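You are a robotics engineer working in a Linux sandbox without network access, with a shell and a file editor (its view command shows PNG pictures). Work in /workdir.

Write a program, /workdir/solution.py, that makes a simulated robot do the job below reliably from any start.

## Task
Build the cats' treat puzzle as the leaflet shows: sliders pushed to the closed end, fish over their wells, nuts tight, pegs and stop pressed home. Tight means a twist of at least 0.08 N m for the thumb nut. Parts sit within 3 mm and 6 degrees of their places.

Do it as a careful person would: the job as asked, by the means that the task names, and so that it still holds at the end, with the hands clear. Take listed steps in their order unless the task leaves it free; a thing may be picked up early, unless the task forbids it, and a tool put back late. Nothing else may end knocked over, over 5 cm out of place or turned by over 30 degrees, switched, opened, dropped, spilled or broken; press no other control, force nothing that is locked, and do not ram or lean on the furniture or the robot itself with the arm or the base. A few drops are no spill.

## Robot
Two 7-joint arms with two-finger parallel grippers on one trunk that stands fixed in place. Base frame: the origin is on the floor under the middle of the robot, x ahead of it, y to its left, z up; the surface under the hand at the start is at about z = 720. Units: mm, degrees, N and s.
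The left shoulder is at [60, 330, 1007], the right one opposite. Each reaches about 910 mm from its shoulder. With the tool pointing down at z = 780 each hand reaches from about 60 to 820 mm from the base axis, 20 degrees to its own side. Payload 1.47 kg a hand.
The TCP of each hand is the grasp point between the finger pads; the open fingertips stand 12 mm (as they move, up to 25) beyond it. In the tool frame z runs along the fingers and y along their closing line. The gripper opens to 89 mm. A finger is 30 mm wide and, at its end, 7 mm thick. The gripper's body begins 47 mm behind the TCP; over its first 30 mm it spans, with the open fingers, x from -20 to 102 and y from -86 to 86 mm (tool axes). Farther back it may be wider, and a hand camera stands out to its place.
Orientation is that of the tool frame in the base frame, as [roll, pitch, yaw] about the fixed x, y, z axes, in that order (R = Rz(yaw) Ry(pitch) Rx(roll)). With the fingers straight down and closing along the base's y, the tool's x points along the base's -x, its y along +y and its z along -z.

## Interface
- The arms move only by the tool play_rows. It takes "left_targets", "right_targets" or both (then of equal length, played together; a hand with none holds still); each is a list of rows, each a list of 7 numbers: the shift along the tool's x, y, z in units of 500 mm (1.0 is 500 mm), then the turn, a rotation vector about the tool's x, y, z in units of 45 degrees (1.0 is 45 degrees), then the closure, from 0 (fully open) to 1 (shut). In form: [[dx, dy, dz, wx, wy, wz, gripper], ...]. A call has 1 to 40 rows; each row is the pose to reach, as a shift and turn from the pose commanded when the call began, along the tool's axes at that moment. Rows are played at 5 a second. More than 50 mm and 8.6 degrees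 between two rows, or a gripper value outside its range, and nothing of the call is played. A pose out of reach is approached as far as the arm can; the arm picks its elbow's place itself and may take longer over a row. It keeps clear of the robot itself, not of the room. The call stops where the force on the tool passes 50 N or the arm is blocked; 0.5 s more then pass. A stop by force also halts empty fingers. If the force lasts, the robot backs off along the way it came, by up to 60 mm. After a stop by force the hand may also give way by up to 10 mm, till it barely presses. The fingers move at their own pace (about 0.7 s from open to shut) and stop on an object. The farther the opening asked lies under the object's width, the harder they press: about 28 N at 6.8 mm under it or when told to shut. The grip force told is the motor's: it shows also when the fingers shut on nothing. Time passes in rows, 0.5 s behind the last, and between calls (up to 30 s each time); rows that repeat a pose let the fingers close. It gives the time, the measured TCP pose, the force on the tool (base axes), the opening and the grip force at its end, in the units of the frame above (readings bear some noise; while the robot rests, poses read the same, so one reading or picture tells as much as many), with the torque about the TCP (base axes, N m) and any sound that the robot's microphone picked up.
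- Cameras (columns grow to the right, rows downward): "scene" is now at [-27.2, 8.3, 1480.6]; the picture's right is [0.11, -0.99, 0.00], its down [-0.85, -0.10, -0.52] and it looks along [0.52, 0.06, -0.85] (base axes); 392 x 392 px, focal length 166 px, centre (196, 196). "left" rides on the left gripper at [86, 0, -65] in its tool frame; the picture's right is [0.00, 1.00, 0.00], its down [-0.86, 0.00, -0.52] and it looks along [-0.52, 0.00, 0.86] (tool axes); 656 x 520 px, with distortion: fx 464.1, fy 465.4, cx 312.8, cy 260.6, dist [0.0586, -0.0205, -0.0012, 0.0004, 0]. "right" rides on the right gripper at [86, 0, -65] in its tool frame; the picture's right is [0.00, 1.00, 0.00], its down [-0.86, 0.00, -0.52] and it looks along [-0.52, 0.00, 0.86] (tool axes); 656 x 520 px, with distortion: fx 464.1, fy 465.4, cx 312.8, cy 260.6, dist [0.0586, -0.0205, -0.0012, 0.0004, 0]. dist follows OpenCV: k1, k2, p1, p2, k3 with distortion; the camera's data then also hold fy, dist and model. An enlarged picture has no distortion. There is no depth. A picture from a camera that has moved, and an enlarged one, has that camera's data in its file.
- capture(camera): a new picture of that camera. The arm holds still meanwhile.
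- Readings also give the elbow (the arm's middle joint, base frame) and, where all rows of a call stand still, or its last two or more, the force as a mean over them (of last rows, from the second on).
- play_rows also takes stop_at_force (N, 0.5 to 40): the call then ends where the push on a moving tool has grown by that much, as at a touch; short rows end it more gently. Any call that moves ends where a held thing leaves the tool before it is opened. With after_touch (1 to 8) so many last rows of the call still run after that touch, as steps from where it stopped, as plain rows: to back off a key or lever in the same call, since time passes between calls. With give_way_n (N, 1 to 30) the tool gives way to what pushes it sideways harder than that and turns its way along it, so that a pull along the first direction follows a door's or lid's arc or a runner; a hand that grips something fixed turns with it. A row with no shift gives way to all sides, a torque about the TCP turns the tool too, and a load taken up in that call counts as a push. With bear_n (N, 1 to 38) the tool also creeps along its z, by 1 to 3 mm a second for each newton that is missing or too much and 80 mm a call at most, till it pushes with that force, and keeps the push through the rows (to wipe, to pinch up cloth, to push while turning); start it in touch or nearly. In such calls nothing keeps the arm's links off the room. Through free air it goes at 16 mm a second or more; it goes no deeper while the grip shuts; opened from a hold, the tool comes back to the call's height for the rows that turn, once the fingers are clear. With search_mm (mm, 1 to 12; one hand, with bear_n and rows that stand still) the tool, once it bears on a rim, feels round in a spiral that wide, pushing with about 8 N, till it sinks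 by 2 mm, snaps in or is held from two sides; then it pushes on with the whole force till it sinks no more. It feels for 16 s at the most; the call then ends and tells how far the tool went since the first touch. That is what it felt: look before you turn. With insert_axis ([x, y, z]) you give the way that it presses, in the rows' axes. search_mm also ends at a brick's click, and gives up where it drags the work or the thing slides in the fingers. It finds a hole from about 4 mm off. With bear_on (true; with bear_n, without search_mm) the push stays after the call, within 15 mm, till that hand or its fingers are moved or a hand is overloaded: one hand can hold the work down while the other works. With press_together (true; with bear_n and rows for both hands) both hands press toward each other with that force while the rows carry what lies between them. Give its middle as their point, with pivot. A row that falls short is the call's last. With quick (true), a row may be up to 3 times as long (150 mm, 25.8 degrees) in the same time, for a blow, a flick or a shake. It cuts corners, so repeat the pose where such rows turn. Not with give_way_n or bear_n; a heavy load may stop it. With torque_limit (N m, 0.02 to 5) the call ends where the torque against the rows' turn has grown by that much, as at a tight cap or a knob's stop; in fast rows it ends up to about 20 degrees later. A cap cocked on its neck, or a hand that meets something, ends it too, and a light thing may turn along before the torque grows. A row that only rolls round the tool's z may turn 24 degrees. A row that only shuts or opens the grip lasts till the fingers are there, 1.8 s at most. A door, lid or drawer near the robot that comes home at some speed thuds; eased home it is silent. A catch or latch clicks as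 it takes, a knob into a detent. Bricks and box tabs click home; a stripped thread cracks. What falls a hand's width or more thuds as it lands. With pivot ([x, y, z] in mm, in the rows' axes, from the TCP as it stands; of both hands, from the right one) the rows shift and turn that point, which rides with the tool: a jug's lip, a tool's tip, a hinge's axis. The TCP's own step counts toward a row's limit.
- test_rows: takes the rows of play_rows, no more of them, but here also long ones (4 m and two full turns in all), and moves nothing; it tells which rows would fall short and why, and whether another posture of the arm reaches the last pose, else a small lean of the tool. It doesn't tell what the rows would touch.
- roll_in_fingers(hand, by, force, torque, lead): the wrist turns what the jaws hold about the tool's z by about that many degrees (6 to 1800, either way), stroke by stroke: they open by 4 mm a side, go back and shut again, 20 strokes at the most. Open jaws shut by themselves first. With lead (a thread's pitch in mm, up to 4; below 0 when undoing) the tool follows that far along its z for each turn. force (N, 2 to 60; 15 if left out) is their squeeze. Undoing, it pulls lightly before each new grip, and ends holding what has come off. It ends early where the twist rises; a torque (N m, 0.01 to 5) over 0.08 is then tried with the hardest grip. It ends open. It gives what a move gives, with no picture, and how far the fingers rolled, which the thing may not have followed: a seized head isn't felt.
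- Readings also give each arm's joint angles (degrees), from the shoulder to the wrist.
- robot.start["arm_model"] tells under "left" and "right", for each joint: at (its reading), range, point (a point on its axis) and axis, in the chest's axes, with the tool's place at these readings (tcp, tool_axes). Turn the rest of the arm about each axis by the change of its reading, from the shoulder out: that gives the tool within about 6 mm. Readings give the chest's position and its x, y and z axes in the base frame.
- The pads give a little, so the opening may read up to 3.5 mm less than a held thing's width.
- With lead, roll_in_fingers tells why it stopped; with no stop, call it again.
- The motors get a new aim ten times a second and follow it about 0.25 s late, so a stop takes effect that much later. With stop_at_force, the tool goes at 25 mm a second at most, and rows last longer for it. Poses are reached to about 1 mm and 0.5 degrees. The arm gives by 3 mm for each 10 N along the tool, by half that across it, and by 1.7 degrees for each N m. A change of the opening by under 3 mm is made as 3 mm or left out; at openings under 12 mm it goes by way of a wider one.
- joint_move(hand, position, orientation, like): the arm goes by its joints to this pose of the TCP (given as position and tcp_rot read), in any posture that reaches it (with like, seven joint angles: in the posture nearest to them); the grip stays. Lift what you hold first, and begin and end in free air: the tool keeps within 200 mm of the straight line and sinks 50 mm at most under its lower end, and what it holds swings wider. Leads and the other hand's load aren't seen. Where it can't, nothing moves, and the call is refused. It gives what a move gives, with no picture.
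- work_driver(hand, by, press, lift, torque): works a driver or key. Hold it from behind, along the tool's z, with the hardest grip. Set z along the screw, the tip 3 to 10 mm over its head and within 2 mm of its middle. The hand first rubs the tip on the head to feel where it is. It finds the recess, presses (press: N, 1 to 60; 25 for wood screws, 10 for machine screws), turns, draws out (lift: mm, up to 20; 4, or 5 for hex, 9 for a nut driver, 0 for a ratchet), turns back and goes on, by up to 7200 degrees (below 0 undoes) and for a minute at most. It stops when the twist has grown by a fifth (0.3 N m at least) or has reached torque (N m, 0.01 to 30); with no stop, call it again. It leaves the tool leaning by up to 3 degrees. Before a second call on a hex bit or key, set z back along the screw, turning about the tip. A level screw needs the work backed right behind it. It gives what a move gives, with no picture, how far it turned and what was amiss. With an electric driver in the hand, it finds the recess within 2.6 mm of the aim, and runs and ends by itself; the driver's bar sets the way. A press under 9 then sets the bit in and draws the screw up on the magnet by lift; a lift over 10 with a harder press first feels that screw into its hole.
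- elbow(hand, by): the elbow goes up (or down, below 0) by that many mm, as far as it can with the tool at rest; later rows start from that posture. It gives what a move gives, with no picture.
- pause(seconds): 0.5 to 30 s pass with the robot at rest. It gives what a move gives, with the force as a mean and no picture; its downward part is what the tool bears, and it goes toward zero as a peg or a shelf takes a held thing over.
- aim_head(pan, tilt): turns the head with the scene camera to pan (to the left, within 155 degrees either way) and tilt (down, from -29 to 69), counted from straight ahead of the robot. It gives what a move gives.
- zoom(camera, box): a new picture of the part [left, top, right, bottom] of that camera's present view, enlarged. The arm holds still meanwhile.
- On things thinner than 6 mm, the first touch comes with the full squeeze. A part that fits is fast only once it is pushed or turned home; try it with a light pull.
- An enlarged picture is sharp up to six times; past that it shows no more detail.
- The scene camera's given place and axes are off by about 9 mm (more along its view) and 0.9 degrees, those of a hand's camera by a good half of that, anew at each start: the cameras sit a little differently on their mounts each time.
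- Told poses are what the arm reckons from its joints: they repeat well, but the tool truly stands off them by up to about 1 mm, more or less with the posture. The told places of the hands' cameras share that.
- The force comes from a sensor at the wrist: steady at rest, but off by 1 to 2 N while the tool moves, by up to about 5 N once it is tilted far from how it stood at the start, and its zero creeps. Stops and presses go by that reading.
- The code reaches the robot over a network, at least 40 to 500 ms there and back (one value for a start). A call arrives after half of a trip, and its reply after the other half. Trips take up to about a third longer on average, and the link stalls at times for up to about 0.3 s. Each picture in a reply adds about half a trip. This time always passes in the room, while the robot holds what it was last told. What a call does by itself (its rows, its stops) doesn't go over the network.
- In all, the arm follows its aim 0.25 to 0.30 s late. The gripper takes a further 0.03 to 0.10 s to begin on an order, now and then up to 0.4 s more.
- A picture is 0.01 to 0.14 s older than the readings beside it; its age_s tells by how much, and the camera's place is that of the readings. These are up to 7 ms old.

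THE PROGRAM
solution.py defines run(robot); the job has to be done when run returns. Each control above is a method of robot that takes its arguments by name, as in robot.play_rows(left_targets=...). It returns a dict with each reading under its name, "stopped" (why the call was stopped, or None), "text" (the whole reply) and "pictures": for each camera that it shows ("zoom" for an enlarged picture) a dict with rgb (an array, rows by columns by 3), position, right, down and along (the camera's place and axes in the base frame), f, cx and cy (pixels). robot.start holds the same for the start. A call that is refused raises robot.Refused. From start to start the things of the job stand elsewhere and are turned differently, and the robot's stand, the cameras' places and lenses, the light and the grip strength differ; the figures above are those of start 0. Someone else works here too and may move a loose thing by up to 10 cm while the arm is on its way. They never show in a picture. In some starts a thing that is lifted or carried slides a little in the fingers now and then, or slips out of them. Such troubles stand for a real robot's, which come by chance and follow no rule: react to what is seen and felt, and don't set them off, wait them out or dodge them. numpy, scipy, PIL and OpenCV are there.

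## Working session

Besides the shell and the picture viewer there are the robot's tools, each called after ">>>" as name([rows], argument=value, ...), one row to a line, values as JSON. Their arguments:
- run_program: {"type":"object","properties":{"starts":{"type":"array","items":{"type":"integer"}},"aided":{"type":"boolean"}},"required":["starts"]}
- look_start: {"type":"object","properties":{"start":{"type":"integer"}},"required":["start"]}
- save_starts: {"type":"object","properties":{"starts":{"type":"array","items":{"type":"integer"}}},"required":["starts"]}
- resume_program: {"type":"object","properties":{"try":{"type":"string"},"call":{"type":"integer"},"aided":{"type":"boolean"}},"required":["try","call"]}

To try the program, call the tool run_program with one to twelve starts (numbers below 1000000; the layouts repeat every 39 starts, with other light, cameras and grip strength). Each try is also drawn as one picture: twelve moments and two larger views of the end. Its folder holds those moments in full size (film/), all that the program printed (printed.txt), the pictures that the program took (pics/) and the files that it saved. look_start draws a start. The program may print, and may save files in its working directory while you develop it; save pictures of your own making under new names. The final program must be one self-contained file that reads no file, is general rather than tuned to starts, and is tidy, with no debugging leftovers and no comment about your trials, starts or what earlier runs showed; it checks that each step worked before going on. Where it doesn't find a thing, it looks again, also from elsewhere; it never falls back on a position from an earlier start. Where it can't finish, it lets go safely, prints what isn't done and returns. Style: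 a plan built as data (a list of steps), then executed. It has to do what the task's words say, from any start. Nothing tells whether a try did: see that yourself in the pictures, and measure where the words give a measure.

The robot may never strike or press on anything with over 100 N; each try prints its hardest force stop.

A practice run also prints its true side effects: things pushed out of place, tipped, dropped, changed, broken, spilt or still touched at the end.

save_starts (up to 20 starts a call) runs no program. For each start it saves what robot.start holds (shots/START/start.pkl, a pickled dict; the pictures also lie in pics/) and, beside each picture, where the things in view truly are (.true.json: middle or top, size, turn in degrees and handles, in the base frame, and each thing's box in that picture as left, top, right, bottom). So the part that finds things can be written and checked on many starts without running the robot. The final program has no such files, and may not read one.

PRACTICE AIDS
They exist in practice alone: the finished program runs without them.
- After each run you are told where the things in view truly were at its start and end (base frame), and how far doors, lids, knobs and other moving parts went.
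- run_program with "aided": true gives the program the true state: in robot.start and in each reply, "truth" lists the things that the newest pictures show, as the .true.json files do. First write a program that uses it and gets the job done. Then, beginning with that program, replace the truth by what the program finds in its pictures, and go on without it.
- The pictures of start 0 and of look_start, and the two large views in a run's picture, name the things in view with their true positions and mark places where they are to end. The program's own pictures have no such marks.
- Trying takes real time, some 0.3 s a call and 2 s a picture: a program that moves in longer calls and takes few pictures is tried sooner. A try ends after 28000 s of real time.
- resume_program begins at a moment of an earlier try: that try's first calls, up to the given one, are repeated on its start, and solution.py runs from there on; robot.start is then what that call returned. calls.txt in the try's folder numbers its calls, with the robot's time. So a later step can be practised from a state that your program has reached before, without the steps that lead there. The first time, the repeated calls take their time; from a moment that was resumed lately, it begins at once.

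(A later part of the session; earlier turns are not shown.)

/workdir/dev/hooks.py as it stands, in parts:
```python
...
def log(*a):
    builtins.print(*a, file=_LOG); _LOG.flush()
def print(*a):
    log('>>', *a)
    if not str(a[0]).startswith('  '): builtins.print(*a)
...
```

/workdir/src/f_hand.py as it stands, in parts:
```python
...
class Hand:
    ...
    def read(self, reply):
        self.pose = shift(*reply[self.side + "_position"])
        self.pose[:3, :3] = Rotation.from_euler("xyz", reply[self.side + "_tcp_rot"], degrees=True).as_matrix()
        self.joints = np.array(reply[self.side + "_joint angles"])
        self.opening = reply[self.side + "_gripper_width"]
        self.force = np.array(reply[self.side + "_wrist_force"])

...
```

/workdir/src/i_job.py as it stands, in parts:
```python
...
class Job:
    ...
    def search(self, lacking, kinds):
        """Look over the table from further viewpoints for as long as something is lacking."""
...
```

View /workdir/tmp/s1.png

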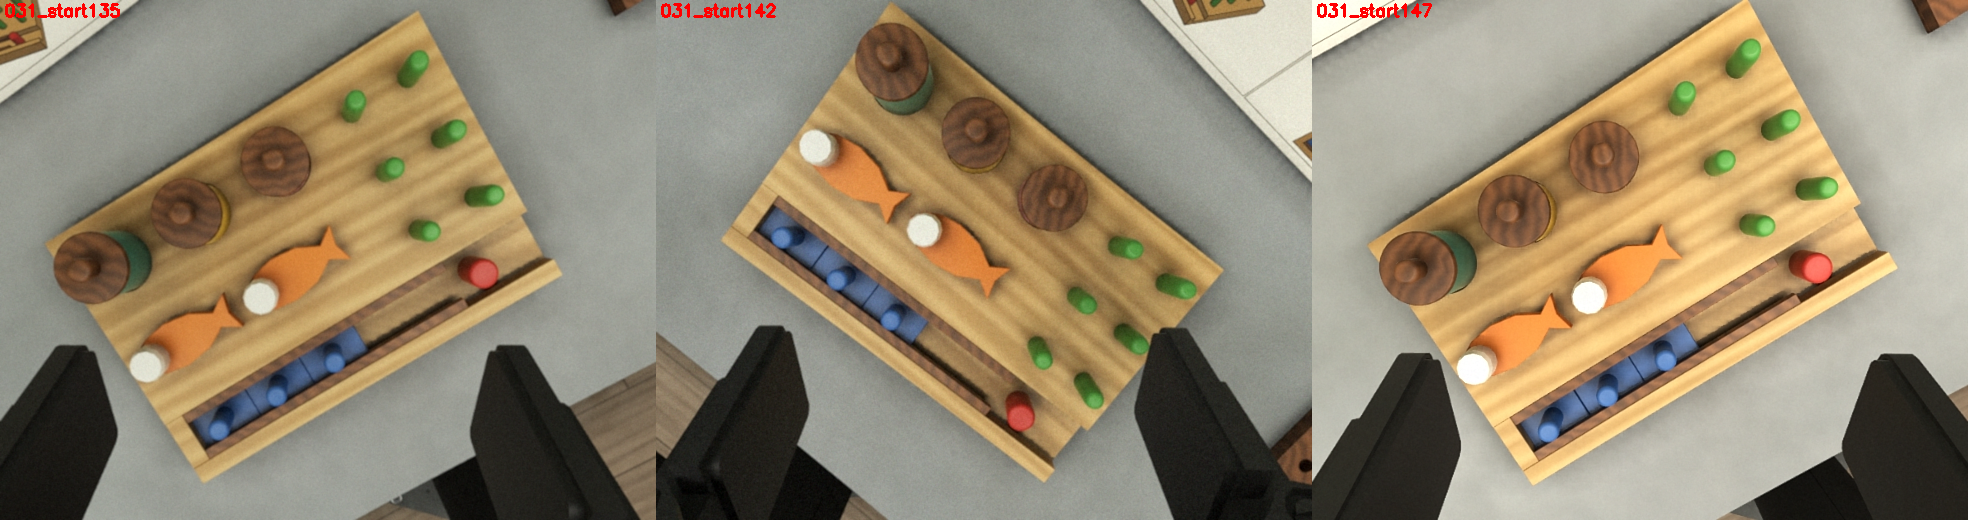

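```bash
cd /workdir && cat dev/lg.sh; W=190 dev/lg.sh 031_start142 '== nut 2' '== peg 1' | cut -c1-190 | head -150
```

```text
#!/bin/bash
# lg.sh run from to
sed -n "/$2/,/${3:-zzzz}/p" /workdir/runs/$1/log.txt | sed -e 's/; the commanded pose[^{]*/ /; s/stopped in row \([0-9]*\) ([a-z]* hand)/STOP\1/; s/the force on the tool changed by as much as was asked/touch/; s/ q\[[^]]*\]//; s/stop_at_force/F/; s/, /,/g; s/^  *//' | cut -c1-${W:-230}
== nut 2 tight t=504 real=2051
choose nut [700.7 384.6 728. ] q0.85 left board cost 3.6 lean 0 goal [502.3 102.6 760. ] tilt 0>0 w24
#216 t508 play l n14  p[700.9,384.5,804.8] f[0.4,0.2,0.4] w38.0   
#217 capture left
seen q0.73 [-2.1  0.6  0. ] turn 0.0
#218 t510 play l n1  p[698.6,385.3,774.3] f[0.3,0.2,0.1] w38.0   
#219 t512 play l n6 {'F': 8} p[698.6,385.2,749.4] f[0.1,0.1,0.1] w38.0   
feel servo [0.  0.1 0.1] -> [ 0.  -0.   0.3]
#220 t514 play l n1  p[699.6,385.3,750.1] f[1.4,0.4,3.0] w23.2   
#221 t516 play l n3  p[698.8,385.3,802.6] f[0.3,0.2,0.0] w23.2   
#223 t520 play l n10  p[503.7,101.7,829.4] f[0.2,0.3,-0.1] w23.2   
#224 t521 play l n1  p[503.1,102.5,820.9] f[0.3,0.2,-0.1] w23.2   
#225 capture left
held q0.65/0.65 [-0.6 -0.   0.8 -0.1  0.3 -0. ] true-est
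edges wood q0.57 [0.1 2.3 0. ] yaw -0.22
#226 t522 play l n1  p[502.9,104.5,802.2] f[0.4,0.2,-0.2] w23.2   
#227 t524 play l n12 {'F': 4.0} p[503.3,103.7,796.1] f[1.2,0.2,-2.4] w23.2  STOP5: touch 
feel servo [-0.1  0.7 -0.8] -> [ 0.2 -0.   0. ]
#228 t525 play l n1  p[503.3,103.7,796.1] f[-1.9,1.8,3.7] w23.2   
#229 t526 play l n1  p[503.3,103.8,796.1] f[-0.5,0.5,4.9] w23.2   
#230 t527 play l n1  p[503.3,103.6,796.1] f[0.8,0.1,-2.6] w23.2   
pressed 4.5 
inserted True above 6.8 off [0.3 0.1]
#231 t547 roll l n0 {'by': 1800,'force': 15,'torque': 0.15,'lead': 1.0} p[500.6,104.0,796.4] f[0.3,0.2,-0.1] w0.0  the grip shut on nothing {'fingers rolled': 160.0,'strokes': 2}
#232 capture left
edges wood q0.40 [-0.1  0.3  0. ] yaw -0.26
sighting None q0.08 shown 1.00 col 0.01
#233 t548 play l n1  p[500.6,104.0,796.4] f[0.2,0.2,0.0] w33.9   
#234 t550 play l n3  p[500.2,103.6,850.5] f[0.2,0.2,-0.4] w33.9   
#235 capture left
edges wood q0.67 [-0.2  0.4  0. ] yaw 0.00
sighting None q0.11 shown 1.00 col 0.06
#237 t553 play l n8  p[491.4,75.8,1079.4] f[0.4,0.3,-0.2] w88.4   
#238 capture left
edges wood q0.98 [-0.8 -0.1  0. ] yaw 0.86
#240 t555 play l n5  p[486.0,111.7,952.9] f[0.4,0.3,0.2] w88.4   
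#241 capture left
edges wood q0.98 [0.2 0.1 0. ] yaw 0.01
sighting None q0.42 shown 1.00 col 0.02
#243 t557 play l n1  p[486.0,111.8,932.7] f[0.1,0.3,0.3] w88.4   
#244 capture left
#246 t559 play l n3  p[425.7,142.9,924.9] f[0.3,0.8,0.6] w88.4   
#247 capture left
#249 t564 play l n16  p[494.9,46.9,945.4] f[0.2,0.1,-0.1] w88.4   
#250 capture left
#252 t570 play l n27  p[550.2,134.4,946.0] f[0.5,0.0,-0.1] w88.4   
#253 capture left
study nut [244,247,250,253] [577.  122.8 749.1] tilt 92 astray True q [0.65,0.04,0.09,0.07] board [-55.4  70.5  29.1] true []
#255 t584 play l n13  p[559.1,130.2,932.7] f[0.3,0.3,0.1] w88.4   
#256 capture left
#258 t586 play l n5  p[469.1,166.3,906.9] f[0.4,0.7,0.5] w88.4   
#259 capture left
#261 t591 play l n22  p[575.3,65.7,945.8] f[0.2,0.3,-0.1] w88.4   
#262 capture left
#264 t598 play l n26  p[621.3,157.4,945.7] f[0.1,0.3,-0.3] w88.4   
#265 capture left
study nut [256,259,262,265] [577.9 123.  749.2] tilt 87 astray True q [0.57,0.18,0.16,0.05] board [-55.5  71.4  29.2] true []
>> nut 2 tight: the nut is not in its place
#266 t609 play l n1  p[621.3,157.6,945.8] f[0.3,0.2,-0.2] w88.4   
#267 t611 play l n3  p[621.5,158.0,986.6] f[0.3,0.2,-0.1] w88.4   
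#269 t616 play l n20  p[280.9,560.4,1008.5] f[0.2,-0.2,-0.2] w88.4   
#270 t617 join l n0  p[279.7,559.9,1009.9] f[0.3,0.1,0.1] w88.4   
choose nut [577.9 123.  749.2] q1.20 left anyhow cost 36.5 lean 88 goal [590.3 296.  732.5] tilt 87>87 w17
#272 t624 play l n22  p[577.3,130.5,847.4] f[1.0,1.6,0.7] w27.5   
#273 t626 play l n2  p[576.4,130.2,876.6] f[0.5,1.3,0.7] w27.3   
#274 t628 join l n0  p[577.3,129.9,877.2] f[0.3,1.3,0.7] w27.5   
#275 t629 play l n3  p[576.4,129.5,822.2] f[0.5,0.9,0.8] w27.3   
#276 t630 play l n1  p[576.2,129.4,792.4] f[0.7,1.3,0.8] w27.3   
#277 t632 play l n5 {'F': 8} p[576.2,128.9,768.3] f[0.4,0.7,2.4] w27.3   
feel servo [-0.3 -0.3 -0.1] -> [-0.4 -1.   0.8]
#278 t633 play l n1  p[575.9,130.1,767.5] f[0.6,1.3,0.9] w15.9   
#279 t635 play l n7  p[576.2,129.7,923.4] f[0.4,1.2,0.6] w15.9   
#281 t640 play l n21  p[593.3,304.2,916.0] f[0.2,0.2,-0.1] w15.9   
#282 t642 play l n6  p[593.2,303.2,773.9] f[0.1,-0.4,-0.3] w15.9   
#283 t644 play l n8 {'F': 3} p[593.2,303.5,754.6] f[-0.2,0.6,0.8] w15.9  STOP7: touch 
feel servo [-0.  -0.6 -0.3] -> [-0.  -0.3  0. ]
#284 t645 play l n1  p[593.2,303.5,754.6] f[0.4,0.1,0.1] w27.3   
#285 t646 play l n3  p[592.8,303.9,810.1] f[0.4,0.2,0.1] w27.3   
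#287 t648 play l n4  p[571.0,305.2,933.3] f[0.5,0.0,-0.2] w88.7   
#288 capture left
#290 t650 play l n3  p[504.6,308.8,924.8] f[0.3,0.5,0.4] w88.7   
#291 t652 join l n0  p[503.7,308.4,924.7] f[0.5,0.4,0.4] w88.7   
#292 capture left
#294 t656 play l n17  p[607.8,249.7,946.0] f[0.2,0.1,-0.1] w88.7   
#295 capture left
#297 t663 play l n27  p[621.8,352.0,945.8] f[0.2,0.0,0.0] w88.7   
#298 capture left
study nut [288,292,295,298] [592.8 303.4 734. ] tilt 88 astray True q [0.9,0.15,0.16,0.24] board [-235.    95.3   14. ] true []
choose nut [592.8 303.4 734. ] q1.20 left anyhow cost 10.4 lean 43 goal [603.4 303.9 725.5] tilt 88>18 w25
#300 t680 play l n9  p[593.0,289.9,806.2] f[0.5,0.0,0.1] w34.8   
#301 t681 play l n1  p[592.6,290.6,773.4] f[0.5,0.5,0.2] w34.8   
#302 t682 play l n5 {'F': 8} p[593.1,290.2,748.8] f[0.5,0.2,0.3] w34.8   
feel servo [-0.3  0.1 -0.3] -> [ 0.1 -0.3  0. ]
#303 t684 play l n1  p[593.0,290.2,749.1] f[-0.4,0.2,3.0] w23.2   
#304 t686 play l n4  p[592.6,290.9,828.8] f[0.6,0.2,0.1] w23.2   
#306 t692 play l n26  p[610.7,303.8,852.1] f[0.6,0.3,-0.5] w23.2   
#307 t694 play l n4  p[611.3,304.0,773.0] f[0.4,0.4,0.0] w23.2   
#308 t696 play l n9 {'F': 3} p[610.6,304.4,750.2] f[0.0,0.8,0.6] w23.2  STOP8: touch 
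feel servo [0.5 0.  0.3] -> [-0.2  0.4  0. ]
#309 t697 play l n1  p[610.6,304.4,750.1] f[0.3,0.5,0.0] w34.5   
#310 t698 play l n3  p[610.4,304.4,804.5] f[0.5,0.5,0.0] w34.5   
#312 t701 play l n7  p[581.7,305.3,935.2] f[0.5,0.2,0.0] w88.7   
#313 capture left
#315 t703 play l n3  p[514.8,308.5,924.3] f[0.6,0.2,0.2] w88.7   
#316 capture left
#318 t707 play l n17  p[617.6,250.5,945.7] f[0.4,0.1,-0.3] w88.7   
#319 capture left
#321 t714 play l n27  p[632.5,351.8,945.8] f[0.3,0.1,-0.1] w88.7   
#322 capture left
study nut [313,316,319,322] [598.  304.9 728. ] tilt 0 astray False q [0.77,0.23,0.17,0.71] board [-236.2  100.5    8. ] true []
choose nut [598.  304.9 728. ] q1.20 left board cost 3.5 lean 0 goal [502.4 103.7 760. ] tilt 0>0 w24
#324 t735 play l n37  p[597.8,305.1,803.8] f[0.3,0.1,0.0] w38.3   
#325 capture left
seen q0.75 [1.3 1.4 0. ] turn 0.0
#326 t737 play l n1  p[599.0,306.4,773.2] f[0.3,0.2,-0.1] w38.3   
#327 t738 play l n5 {'F': 8} p[599.7,306.6,749.1] f[0.5,0.3,0.1] w38.3   
feel servo [-0.2  0.  -0.7] -> [0.4 0.2 0. ]
#328 t739 play l n1  p[599.8,306.5,749.3] f[0.4,0.0,0.1] w24.1   
#329 t741 play l n3  p[598.6,306.1,803.2] f[0.3,0.1,-0.3] w24.1   
#331 t743 play l n6  p[503.2,104.7,834.4] f[0.4,1.0,0.1] w24.1   
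#332 t744 play l n1  p[502.9,103.0,819.9] f[0.0,0.1,-0.1] w24.1   
#333 capture left
held q0.74/0.74 [-0.4  0.5  0.3  0.1 -0.1 -0. ] true-est
edges wood q0.38 [1.6 1.1 0. ] yaw -0.03
#334 t745 play l n1  p[502.6,103.6,826.8] f[0.3,0.1,-0.2] w24.1   
#336 t752 play l n27  p[491.3,74.6,1085.4] f[0.3,0.5,-0.2] w24.1   
#337 t752 play l n1  p[491.4,74.5,1080.6] f[0.4,0.4,0.3] w24.1   
#338 capture left
edges wood q0.98 [-0.7 -0.1  0. ] yaw 0.84
#340 t759 play l n27  p[503.3,103.1,824.9] f[0.5,0.3,-0.4] w24.1   
#341 t760 play l n1  p[503.6,102.7,819.4] f[0.2,0.2,-0.1] w24.1   
#342 capture left
held q0.79/0.79 [-0.1 -0.3  0.3  0.1 -0.1  0. ] true-est
edges wood q0.42 [1.5 0.9 0. ] yaw 0.02
#343 t762 play l n1  p[505.5,104.7,803.1] f[0.2,0.1,-0.1] w24.1   
#344 t763 play l n13 {'F': 4.0} p[505.0,104.3,795.2] f[0.3,0.0,0.0] w24.1  STOP6: touch 
feel servo [0.5 0.3 0.3] -> [ 0.1 -0.1 -0. ]
#345 t764 play l n1  p[505.0,104.3,795.2] f[-2.3,1.7,6.1] w24.1   
#346 t765 play l n1  p[505.0,104.3,795.2] f[0.6,0.0,-0.1] w24.1   
pressed 4.5 
#347 t766 play l n1  p[505.0,104.3,795.2] f[0.4,0.2,0.0] w24.1   
#348 t767 play l n1  p[505.0,104.3,795.2] f[0.3,-0.2,5.1] w24.1   
#349 t768 play l n1  p[505.0,104.3,795.2] f[1.1,-0.1,0.5] w24.1   
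pressed 4.5 
inserted True above 6.5 off [0.2 0.1]
#350 t828 roll l n0 {'by': 1800,'force': 15,'torque': 0.15,'lead': 1.0} p[502.9,103.6,791.1] f[0.3,0.4,-0.4] w36.5   {'fingers rolled': 960.0,'strokes': 6}
#351 capture left
edges wood q0.37 [-0.4 -0.7  0. ] yaw 0.02
sighting [ 0.4 -1.1  3.7  0.  -0.   0. ] q0.90 shown 1.00 col 0.78
#352 t897 roll l n0 {'by': 1800,'force': 15,'torque': 0.15,'lead': 1.0} p[502.7,103.6,787.0] f[0.3,0.4,-0.1] w35.1   {'fingers rolled': 1080.0,'strokes': 7}
```

```bash
cd /workdir && W=230 dev/lg.sh 031_start142 '== peg 5' '== peg 6' | cut -c1-260 | head -60
```

```text
== peg 5 pressed home t=1181 real=5261
choose peg [669.4  30.6 727.7] q0.97 left table cost 8.6 lean 91 goal [ 458.5 -176.   728.2] tilt 91>91 w16
#529 t1190 play r n25  p[280.2,-559.5,1009.8] f[-1.1,0.1,0.1] w25.5   
#531 t1199 play l n40  p[679.6,218.8,907.5] f[0.1,0.2,0.0] w29.9   
#532 t1202 play l n7  p[671.5,31.6,802.3] f[0.2,0.2,-0.3] w29.9   
#533 capture left
seen q0.82 [1.7 2.1 0. ] turn 0.1
#534 t1203 play l n1  p[673.8,34.2,772.1] f[0.0,0.0,-0.4] w29.9   
#535 t1206 play l n6 {'F': 8} p[673.0,33.1,746.1] f[0.1,0.0,-0.5] w29.9   
feel servo [-0.1  0.3  0.2] -> [-0.9 -0.7 -0.7]
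#536 t1207 play l n1  p[673.3,33.2,746.5] f[0.3,0.2,-0.1] w15.7   
#537 t1208 play l n4  p[673.1,33.5,821.0] f[-0.2,0.0,-1.0] w15.7   
#539 t1212 play l n9  p[484.0,-175.7,814.9] f[0.2,0.1,-0.4] w15.7   
#540 t1213 play l n2  p[484.6,-175.9,768.4] f[0.4,0.2,0.1] w15.7   
#541 capture left
held q0.88/0.88 [-0.4  0.8 -0.8 -0.  -1.3 -0. ] true-est
#542 t1215 play l n1  p[485.4,-176.5,750.1] f[0.2,0.1,-0.3] w15.7   
#543 t1217 play l n8 {'F': 3} p[485.7,-177.2,746.7] f[0.2,0.3,-0.1] w15.7  STOP5: touch 
feel servo [ 0.   0.2 -0.3] -> [ 0.3 -0.5  0. ]
#544 t1218 play l n1  p[484.7,-177.3,746.4] f[0.2,0.3,-0.1] w26.1   
#545 t1219 play l n3  p[485.3,-176.7,800.9] f[0.0,0.2,-0.5] w26.1   
choose peg [ 482.  -176.   727.7] q1.00 right board cost 3.3 lean 60 goal [487.9 -23.6 744. ] tilt 91>0 w16
#547 t1228 play l n40  p[408.4,511.6,1016.6] f[0.2,0.1,-0.3] w26.1   
#548 t1231 play l n10  p[280.7,559.5,1010.5] f[0.5,0.4,-0.5] w26.1   
#550 t1235 play r n16  p[496.0,-175.4,806.7] f[-0.7,0.2,0.6] w29.6   
#551 capture right
seen q0.90 [-0.4 -0.2  0. ] turn 0.1
#552 t1237 play r n1  p[495.7,-175.5,775.6] f[-0.5,0.3,0.9] w29.9   
#553 t1238 play r n6 {'F': 8} p[495.4,-176.0,750.3] f[-0.9,0.3,0.7] w29.6   
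feel servo [0.1 0.5 0. ] -> [-0.2  0.2 -0.3]
#554 t1240 play r n1  p[495.5,-176.1,750.4] f[-0.9,0.1,0.5] w14.8   
#555 t1242 play r n5  p[495.6,-176.2,855.6] f[-1.0,0.2,0.4] w14.8   
#557 t1246 play r n19  p[466.2,-30.7,969.6] f[-1.5,0.1,0.4] w14.8   
#558 t1249 join r n0  p[466.3,-30.6,969.5] f[-1.4,0.1,0.5] w14.8   
#559 t1250 join r n0  p[465.8,-31.0,969.7] f[-1.5,0.2,0.6] w14.8   
#560 joint_move REFUSED it found no way there; nothing moved
>> peg 5 pressed home: the right hand found no way to its goal
#561 t1251 play r n1  p[466.5,-30.9,984.7] f[-1.5,0.0,0.3] w14.8   
#563 t1256 play r n19  p[495.9,-175.6,808.0] f[-0.8,0.1,0.7] w14.8   
#564 t1257 play r n2  p[495.0,-176.0,837.0] f[-1.1,0.5,0.4] w14.8   
#565 t1259 join r n0  p[495.4,-176.1,837.6] f[-0.9,0.3,0.5] w14.8   
#566 t1260 play r n3  p[495.9,-176.3,771.8] f[-0.7,0.3,0.6] w14.8   
#567 capture right
held q0.81/0.81 [-0.2 -0.5  0.  -0.   0.3 -0. ] true-est
#568 t1262 play r n1  p[495.6,-175.6,755.5] f[-0.8,0.3,0.1] w14.8   
#569 t1263 play r n8 {'F': 3} p[495.3,-175.8,750.5] f[-0.8,0.4,0.9] w14.8  STOP5: touch 
feel servo [0.2 0.1 0.1] -> [-0.1 -0.1  0. ]
#570 t1264 play r n1  p[495.1,-175.9,750.6] f[-0.9,0.1,0.5] w25.5   
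#571 t1266 play r n3  p[495.6,-176.3,805.8] f[-0.9,0.4,0.5] w25.5   
#572 t1267 play r n1  p[495.6,-176.0,805.8] f[-1.0,0.4,0.4] w35.7   
#573 t1268 play r n3  p[495.5,-175.8,845.5] f[-0.9,0.2,0.3] w35.7   
#575 t1272 play r n16  p[279.5,-559.5,1009.7] f[-1.2,0.2,0.4] w35.7   
choose peg [ 481.6 -176.2  727.7] q1.00 right board cost 2.4 lean 60 goal [487.9 -23.6 744. ] tilt 91>0 w16
#577 t1278 play r n17  p[495.7,-177.4,807.6] f[-1.0,0.2,0.5] w29.6   
#578 capture right
seen q0.90 [-0.2 -0.2  0. ] turn 0.4
#579 t1280 play r n1  p[495.2,-176.0,775.4] f[-0.9,0.4,0.4] w29.6   
#580 t1282 play r n5 {'F': 8} p[495.2,-175.5,750.5] f[-0.8,0.4,0.8] w29.6   
feel servo [-0.2  0.2 -0.1] -> [-0.2  0.8 -0.1]
#581 t1283 play r n1  p[495.3,-175.4,750.6] f[-0.7,0.4,0.9] w14.8   
```

```bash
cd /workdir && python - <<'E'
import re,glob,numpy as np
for f in sorted(glob.glob('runs/0[123]*/log.txt')):
    L=open(f).read().split('\n')
    for i,l in enumerate(L):
        if 'inserted True' in l and i+1<len(L) and ' roll ' in L[i+1]:
            prev=[x for x in L[:i] if x.startswith('   #') and ' p[' in x][-1]
            g=lambda s,k:np.array(eval(re.search(' '+k+r'(\[[^\]]*\])',s).group(1)))
            side=L[i+1].split()[3]
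            print(f[5:17],side,l.strip()[14:],'f',g(prev,'f'),'d',(g(L[i+1],'p')-g(prev,'p')).round(1),'q7',g(prev,'q')[6],g(L[i+1],'q')[6],'q5',g(prev,'q')[4],L[i+1].split(']')[-1].strip()[:90])
E
grep -n "roll" runs/031_start142/calls.txt | head -3 | cut -c1-600
```

```text
016_start44/ l above 6.6 off [-0.2 -0.1] f [ 0.   0.5 -0.1] d [ 0.3 -0.4 -2.1] q7 -29 -171 q5 -3 {'fingers rolled': 1060.0, 'strokes': 7}
016_start44/ l above 6.4 off [0.  0.4] f [-0.3 -0.1  0. ] d [-3.2 -1.  -2.1] q7 -112 -165 q5 -26 {'fingers rolled': 960.0, 'strokes': 6}
016_start46/ l above 6.5 off [-0.1 -0.4] f [-0.6 -0.4 -0.1] d [-1.1 -1.6 -1.9] q7 -87 -175 q5 -14 {'fingers rolled': 1000.0, 'strokes': 7}
016_start46/ l above 6.4 off [-0.4 -0.1] f [-0.6 -0.4 -0.1] d [ 0.2  1.5 -3.3] q7 104 -169 q5 5 {'fingers rolled': 1200.0, 'strokes': 7}
017_start48/ l above 6.3 off [0.2 0.4] f [ 0.5 -0.4  0.5] d [ 0.4 -1.4 -3.5] q7 -6 -168 q5 -24 {'fingers rolled': 1070.0, 'strokes': 7}
017_start48/ l above 6.0 off [-0.3  0.1] f [-0.1 -0.8  0.4] d [ 0.3 -0.5 -3.5] q7 12 -164 q5 -15 {'fingers rolled': 1090.0, 'strokes': 7}
017_start52/ l above 6.4 off [-0. -0.] f [ 0.2 -0.3  0.5] d [ 0.3  0.5 -4.8] q7 90 -168 q5 15 {'fingers rolled': 1190.0, 'strokes': 7}
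017_start52/ l above 7.9 off [-2.3  0.8] f [-1.3 -0.3  0.4] d [-5.2 -0.6  3.2] q7 -67 -10 q5 -10 the grip shut on nothing {'fingers rolled': 120.0, 'strokes': 2}
017_start52/ l above 6.3 off [0.3 0.3] f [-0.3 -0.5  0.4] d [ 0.2  0.2 -4.1] q7 100 -174 q5 7 {'fingers rolled': 1200.0, 'strokes': 7}
017_start84/ l above 6.7 off [-0.2  0.2] f [ 0.1 -0.7 -0.2] d [-0.4 -0.2 -2.5] q7 26 -175 q5 -10 {'fingers rolled': 1110.0, 'strokes': 7}
017_start84/ l above 6.4 off [-0.3 -0.3] f [-0.2 -0.7  0.1] d [ 0.2 -0.9 -3.6] q7 -108 -169 q5 -21 {'fingers rolled': 970.0, 'strokes': 6}
020_start4/l l above 6.4 off [-0.6  0.3] f [ 2.1 -1.3 -2.9] d [-1.2  1.2  9.8] q7 46 2 q5 6 the grip shut on nothing {'fingers rolled': 230.0, 'strokes': 2}
020_start4/l r above 5.9 off [-0.1  0. ] f [0.1 0.1 0.7] d [-0.2 -0.5 -2.8] q7 31 175 q5 -2 {'fingers rolled': 1060.0, 'strokes': 7}
024_start54/ l above 6.5 off [-0.2  0.3] f [ 3.7  0.9 -0.6] d [-1.   2.1 -3.8] q7 97 -154 q5 0 {'fingers rolled': 1150.0, 'strokes': 7}
024_start54/ l above 6.3 off [-0. -0.] f [ 3.6 -1.6 -1.2] d [-2.3 -0.4 -1.9] q7 -142 -153 q5 -2 {'fingers rolled': 910.0, 'strokes': 6}
024_start55/ l above 7.2 off [0.2 0. ] f [-0.2 -0.5  0.1] d [ 0.5  2.2 -2.5] q7 66 -152 q5 6 {'fingers rolled': 1130.0, 'strokes': 7}
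024_start55/ l above 6.5 off [0.5 0.6] f [ 3.2 -0.5 -1. ] d [-3.7 -0.7 -2.3] q7 -123 -176 q5 -8 {'fingers rolled': 970.0, 'strokes': 6}
031_start135 l above 6.3 off [-0.2 -0.4] f [ 0.1  0.1 -0.2] d [-1.   0.  -3.5] q7 -1 -172 q5 -18 {'fingers rolled': 1080.0, 'strokes': 7}
031_start135 l above 6.0 off [0.4 0.3] f [ 3.5 -1.8 -1.2] d [-1.  -1.7 -3.5] q7 -65 -165 q5 -21 {'fingers rolled': 1010.0, 'strokes': 7}
031_start142 l above 6.1 off [-0.7  0.1] f [ 3.4  0.  -1.2] d [-3.4 -1.1 -4.5] q7 -49 -175 q5 -10 {'fingers rolled': 1040.0, 'strokes': 7}
031_start142 l above 6.8 off [0.3 0.1] f [ 0.8  0.1 -2.6] d [-2.7  0.4  0.3] q7 -20 -3 q5 -14 the grip shut on nothing {'fingers rolled': 160.0, 'strokes': 2}
031_start142 l above 6.5 off [0.2 0.1] f [ 1.1 -0.1  0.5] d [-2.1 -0.7 -4.1] q7 -129 -174 q5 -8 {'fingers rolled': 960.0, 'strokes': 6}
031_start147 l above 7.5 off [-0.1  0.9] f [ 3.6  0.5 -0.3] d [-1.9  0.  -1.8] q7 12 -174 q5 -12 {'fingers rolled': 1100.0, 'strokes': 7}
031_start147 l above 5.7 off [-0.1  0.8] f [ 3.9 -2.7 -0.6] d [-2.1 -0.8 -1.7] q7 -119 -164 q5 -26 {'fingers rolled': 950.0, 'strokes': 6}
204:204 406.0 s roll_in_fingers
206:206 466.2 s roll_in_fingers
208:208 498.8 s roll_in_fingers
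```

```bash
cd /workdir && sed -n 228,234p runs/031_start142/calls.txt; cp solution.py tmp/solution_dev031.py; cat > tmp/b_nut.py <<'E'
import numpy as np
MODE = "@MODE@"
def run(robot):
    def show(tag, r):
        print(tag, r['left_position'], r['left_wrist_force'], r['left_wrist_torque'], r['left_gripper_width'], round(r['left_joint angles'][6]), r.get('stopped'), r.get('fingers rolled'))
    def nut():
        print('   nut', [(t['centre'], t.get('tilt')) for t in robot.capture(camera='left').get('truth', []) if 'nut' in t['name']])
    show('start', robot.start); nut()
    if MODE.startswith('pre'):
        show('pre', robot.play_rows(left_targets=[[0, 0, float(MODE[3:]) / 500, 0, 0, 0, 1 - 14 / 89]]))
    show('roll', robot.roll_in_fingers(hand='left', by=500, force=15, torque=0.15, lead=1.0)); nut()
E
sed 's/@MODE@/plain/' tmp/b_nut.py > solution.py
```

```text
228 524.6 s play_rows
229 525.5 s play_rows
230 526.6 s play_rows
231 546.8 s roll_in_fingers
232 547.0 s capture
233 548.5 s play_rows
234 549.8 s play_rows
```

>>> resume_program(try="031_start142", call=230, aided=true)

```text
start 142: the program ran to its end; ended at 556 s after 3 calls; force stops 0; side effects: none; picture: runs/032_start142/film.png
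truly, at the start (base frame, mm): puzzle board middle [512.0, 61.0, 744.0], turned -88.0 degrees; blue slider middle [351.0, -61.0, 736.0], turned -86.0 degrees; blue slider middle [387.0, -150.0, 736.0], turned -69.0 degrees; blue slider middle [478.0, -174.0, 736.0], turned -57.0 degrees; teal cup middle [346.0, 26.0, 747.0], turned -17.0 degrees; cup lid middle [343.0, 356.0, 733.0], turned -88.0 degrees; yellow cup middle [415.0, 294.0, 741.0], turned -177.0 degrees; cup lid middle [343.0, 225.0, 733.0], turned -118.0 degrees; pink cup middle [444.0, 498.0, 736.0], turned 177.0 degrees; cup lid middle [504.0, 348.0, 733.0], turned -58.0 degrees; orange fish middle [365.0, -335.0, 725.0], turned 108.0 degrees; orange fish middle [472.0, -290.0, 725.0], turned -93.0 degrees; green peg middle [811.0, -301.0, 728.0], turned -105.0 degrees; green peg middle [599.0, -168.0, 728.0], turned -133.0 degrees; green peg middle [670.0, -139.0, 728.0], turned 130.0 degrees; green peg middle [668.0, -400.0, 728.0], turned -66.0 degrees
truly, at the end (base frame, mm): puzzle board middle [510.0, 63.0, 744.0], turned -87.0 degrees; blue slider middle [429.0, 178.0, 751.0], turned -87.0 degrees; blue slider middle [431.0, 128.0, 751.0], turned -87.0 degrees; blue slider middle [434.0, 78.0, 751.0], turned -87.0 degrees; teal cup middle [346.0, 26.0, 747.0], turned -17.0 degrees; cup lid middle [343.0, 356.0, 733.0], turned -88.0 degrees; yellow cup middle [415.0, 294.0, 741.0], turned -177.0 degrees; cup lid middle [343.0, 225.0, 733.0], turned -118.0 degrees; pink cup middle [444.0, 498.0, 736.0], turned 177.0 degrees; cup lid middle [504.0, 348.0, 733.0], turned -58.0 degrees; orange fish middle [504.0, 75.0, 754.0], turned -87.0 degrees; orange fish middle [499.0, 170.0, 754.0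], turned -86.0 degrees; thumb nut middle [498.0, 197.0, 768.0], turned 146.0 degrees; thumb nut middle [502.0, 102.0, 773.0], turned -86.0 degrees; leaflet middle [829.0, -21.0, 853.0], turned -93.0 degrees; peg rack middle [580.0, -305.0, 727.0], turned -90.0 degrees
start [503.0, 103.7, 796.2] [0.8, 0.1, -2.6] [-0.04, 0.03, 0.01] 23.2 -20 None None
   nut []
roll [504.0, 103.2, 794.8] [0.2, 0.3, 0.1] [-0.06, 0.03, 0.01] 35.7 -149 None 500.0
   nut []
```

```bash
cd /workdir; cat > tmp/b_nut.py <<'E'
import numpy as np
MODE = "@MODE@"
def run(robot):
    def show(tag, r):
        print(tag, r['left_position'], r['left_wrist_force'], r['left_wrist_torque'], r['left_gripper_width'], round(r['left_joint angles'][6]), r.get('stopped'), r.get('fingers rolled'), r['time'])
    show('start', robot.start)
    if MODE.startswith('pre'):
        show('pre', robot.play_rows(left_targets=[[0, 0, float(MODE[3:]) / 500, 0, 0, 0, 1 - 14 / 89]]))
    show('roll', robot.roll_in_fingers(hand='left', by=1800, force=15, torque=0.15, lead=1.0))
E
sed 's/@MODE@/plain/' tmp/b_nut.py > solution.py
```

```text
(no output)
```

>>> resume_program(try="031_start142", call=230)

```text
start 142: the program ran to its end; ended at 587 s after 1 calls; force stops 0; side effects: none; picture: runs/033_start142/film.png
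truly, at the start (base frame, mm): puzzle board middle [512.0, 61.0, 744.0], turned -88.0 degrees; blue slider middle [351.0, -61.0, 736.0], turned -86.0 degrees; blue slider middle [387.0, -150.0, 736.0], turned -69.0 degrees; blue slider middle [478.0, -174.0, 736.0], turned -57.0 degrees; teal cup middle [346.0, 26.0, 747.0], turned -17.0 degrees; cup lid middle [343.0, 356.0, 733.0], turned -88.0 degrees; yellow cup middle [415.0, 294.0, 741.0], turned -177.0 degrees; cup lid middle [343.0, 225.0, 733.0], turned -118.0 degrees; pink cup middle [444.0, 498.0, 736.0], turned 177.0 degrees; cup lid middle [504.0, 348.0, 733.0], turned -58.0 degrees; orange fish middle [365.0, -335.0, 725.0], turned 108.0 degrees; orange fish middle [472.0, -290.0, 725.0], turned -93.0 degrees; green peg middle [811.0, -301.0, 728.0], turned -105.0 degrees; green peg middle [599.0, -168.0, 728.0], turned -133.0 degrees; green peg middle [670.0, -139.0, 728.0], turned 130.0 degrees; green peg middle [668.0, -400.0, 728.0], turned -66.0 degrees
truly, at the end (base frame, mm): puzzle board middle [510.0, 63.0, 744.0], turned -87.0 degrees; blue slider middle [430.0, 178.0, 751.0], turned -87.0 degrees; blue slider middle [432.0, 128.0, 751.0], turned -87.0 degrees; blue slider middle [434.0, 78.0, 751.0], turned -87.0 degrees; teal cup middle [346.0, 26.0, 747.0], turned -17.0 degrees; cup lid middle [343.0, 356.0, 733.0], turned -88.0 degrees; yellow cup middle [415.0, 294.0, 741.0], turned -177.0 degrees; cup lid middle [343.0, 225.0, 733.0], turned -118.0 degrees; pink cup middle [444.0, 498.0, 736.0], turned 177.0 degrees; cup lid middle [504.0, 348.0, 733.0], turned -58.0 degrees; orange fish middle [505.0, 75.0, 754.0], turned -87.0 degrees; orange fish middle [500.0, 170.0, 754.0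], turned -86.0 degrees; thumb nut middle [503.0, 102.0, 771.0], turned 89.0 degrees; leaflet middle [829.0, -21.0, 853.0], turned -93.0 degrees; peg rack middle [580.0, -305.0, 727.0], turned -90.0 degrees
start [503.0, 103.7, 796.2] [0.8, 0.1, -2.6] [-0.04, 0.03, 0.01] 23.2 -20 None None 526.6
roll [502.3, 103.9, 796.1] [0.2, 0.2, -0.1] [-0.04, 0.04, 0.01] 35.7 -169 None 1060.0 587.2
```

```bash
cd /workdir; cat > tmp/b_nut.py <<'E'
import numpy as np
ECC, DZ = @MODE@
def run(robot):
    def show(tag, r):
        print(tag, r['left_position'], r['left_wrist_force'], r['left_wrist_torque'], r['left_gripper_width'], round(r['left_joint angles'][6]), r.get('stopped'), r.get('fingers rolled'), r['time'])
    def row(x=0, z=0, w=14):
        return robot.play_rows(left_targets=[[x / 500, 0, z / 500, 0, 0, 0, 1 - w / 89]])
    if ECC:
        show('open', row(w=34)); show('shift', row(x=ECC, w=34)); show('shut', row())
    if DZ:
        show('pre', row(z=DZ))
    show('roll', robot.roll_in_fingers(hand='left', by=400, force=15, torque=0.15, lead=1.0))
E
sed 's/@MODE@/0, -2.0/' tmp/b_nut.py > solution.py
```

```text
(no output)
```

>>> resume_program(try="031_start142", call=230)

```text
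start 142: the program ran to its end; ended at 548 s after 2 calls; force stops 0; side effects: none; picture: runs/034_start142/film.png
truly, at the start (base frame, mm): puzzle board middle [512.0, 61.0, 744.0], turned -88.0 degrees; blue slider middle [351.0, -61.0, 736.0], turned -86.0 degrees; blue slider middle [387.0, -150.0, 736.0], turned -69.0 degrees; blue slider middle [478.0, -174.0, 736.0], turned -57.0 degrees; teal cup middle [346.0, 26.0, 747.0], turned -17.0 degrees; cup lid middle [343.0, 356.0, 733.0], turned -88.0 degrees; yellow cup middle [415.0, 294.0, 741.0], turned -177.0 degrees; cup lid middle [343.0, 225.0, 733.0], turned -118.0 degrees; pink cup middle [444.0, 498.0, 736.0], turned 177.0 degrees; cup lid middle [504.0, 348.0, 733.0], turned -58.0 degrees; orange fish middle [365.0, -335.0, 725.0], turned 108.0 degrees; orange fish middle [472.0, -290.0, 725.0], turned -93.0 degrees; green peg middle [811.0, -301.0, 728.0], turned -105.0 degrees; green peg middle [599.0, -168.0, 728.0], turned -133.0 degrees; green peg middle [670.0, -139.0, 728.0], turned 130.0 degrees; green peg middle [668.0, -400.0, 728.0], turned -66.0 degrees
truly, at the end (base frame, mm): puzzle board middle [510.0, 63.0, 744.0], turned -87.0 degrees; blue slider middle [430.0, 178.0, 751.0], turned -87.0 degrees; blue slider middle [432.0, 128.0, 751.0], turned -87.0 degrees; blue slider middle [434.0, 78.0, 751.0], turned -87.0 degrees; teal cup middle [346.0, 26.0, 747.0], turned -17.0 degrees; cup lid middle [343.0, 356.0, 733.0], turned -88.0 degrees; yellow cup middle [415.0, 294.0, 741.0], turned -177.0 degrees; cup lid middle [343.0, 225.0, 733.0], turned -118.0 degrees; pink cup middle [444.0, 498.0, 736.0], turned 177.0 degrees; cup lid middle [504.0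, 348.0, 733.0], turned -58.0 degrees; orange fish middle [505.0, 75.0, 754.0], turned -87.0 degrees; orange fish middle [500.0, 170.0, 754.0], turned -86.0 degrees; thumb nut middle [570.0, 120.0, 747.0], turned -99.0 degrees; leaflet middle [829.0, -21.0, 853.0], turned -93.0 degrees; peg rack middle [580.0, -305.0, 727.0], turned -90.0 degrees
pre [502.1, 103.4, 799.5] [0.3, 0.3, 0.1] [-0.06, 0.04, 0.0] 23.2 -21 None None 528.3
roll [501.2, 103.2, 796.0] [0.3, 0.3, 0.0] [-0.05, 0.05, 0.01] 0.0 -3 the grip shut on nothing 160.0 547.7
```

```bash
cd /workdir; sed 's/@MODE@/1.5, 2.5/' tmp/b_nut.py > solution.py
```

```text
(no output)
```

>>> resume_program(try="031_start142", call=230)

```text
start 142: the program ran to its end; ended at 559 s after 5 calls; force stops 0; side effects: none; picture: runs/035_start142/film.png
truly, at the start (base frame, mm): puzzle board middle [512.0, 61.0, 744.0], turned -88.0 degrees; blue slider middle [351.0, -61.0, 736.0], turned -86.0 degrees; blue slider middle [387.0, -150.0, 736.0], turned -69.0 degrees; blue slider middle [478.0, -174.0, 736.0], turned -57.0 degrees; teal cup middle [346.0, 26.0, 747.0], turned -17.0 degrees; cup lid middle [343.0, 356.0, 733.0], turned -88.0 degrees; yellow cup middle [415.0, 294.0, 741.0], turned -177.0 degrees; cup lid middle [343.0, 225.0, 733.0], turned -118.0 degrees; pink cup middle [444.0, 498.0, 736.0], turned 177.0 degrees; cup lid middle [504.0, 348.0, 733.0], turned -58.0 degrees; orange fish middle [365.0, -335.0, 725.0], turned 108.0 degrees; orange fish middle [472.0, -290.0, 725.0], turned -93.0 degrees; green peg middle [811.0, -301.0, 728.0], turned -105.0 degrees; green peg middle [599.0, -168.0, 728.0], turned -133.0 degrees; green peg middle [670.0, -139.0,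 728.0], turned 130.0 degrees; green peg middle [668.0, -400.0, 728.0], turned -66.0 degrees
truly, at the end (base frame, mm): puzzle board middle [510.0, 63.0, 744.0], turned -87.0 degrees; blue slider middle [430.0, 178.0, 751.0], turned -87.0 degrees; blue slider middle [431.0, 128.0, 751.0], turned -87.0 degrees; blue slider middle [434.0, 78.0, 751.0], turned -87.0 degrees; teal cup middle [346.0, 26.0, 747.0], turned -17.0 degrees; cup lid middle [343.0, 356.0, 733.0], turned -88.0 degrees; yellow cup middle [415.0, 294.0, 741.0], turned -177.0 degrees; cup lid middle [343.0, 225.0, 733.0], turned -118.0 degrees; pink cup middle [444.0, 498.0, 736.0], turned 177.0 degrees; cup lid middle [504.0, 348.0, 733.0], turned -58.0 degrees; orange fish middle [505.0, 75.0, 754.0], turned -87.0 degrees; orange fish middle [500.0, 170.0, 754.0], turned -86.0 degrees; thumb nut middle [503.0, 102.0, 773.0], turned 14.0 degrees; leaflet middle [829.0, -21.0, 853.0], turned -93.0 degrees; peg rack middle [580.0, -305.0, 727.0], turned -90.0 degrees
open [503.4, 103.5, 797.7] [0.2, 0.2, 0.1] [-0.05, 0.03, 0.01] 33.6 -21 None None 527.7
shift [504.8, 102.6, 797.5] [0.4, 0.3, 0.0] [-0.06, 0.06, 0.01] 33.6 -21 None None 528.6
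shut [504.0, 102.0, 797.2] [-0.9, -0.4, 0.3] [-0.06, 0.06, 0.01] 23.2 -21 None None 529.9
pre [504.0, 102.0, 797.2] [-2.2, 0.9, 4.3] [-0.05, 0.13, 0.01] 23.2 -20 None None 530.8
roll [503.4, 103.3, 795.8] [0.0, 0.3, 0.0] [-0.05, 0.01, 0.01] 35.7 -59 None 400.0 558.6
```

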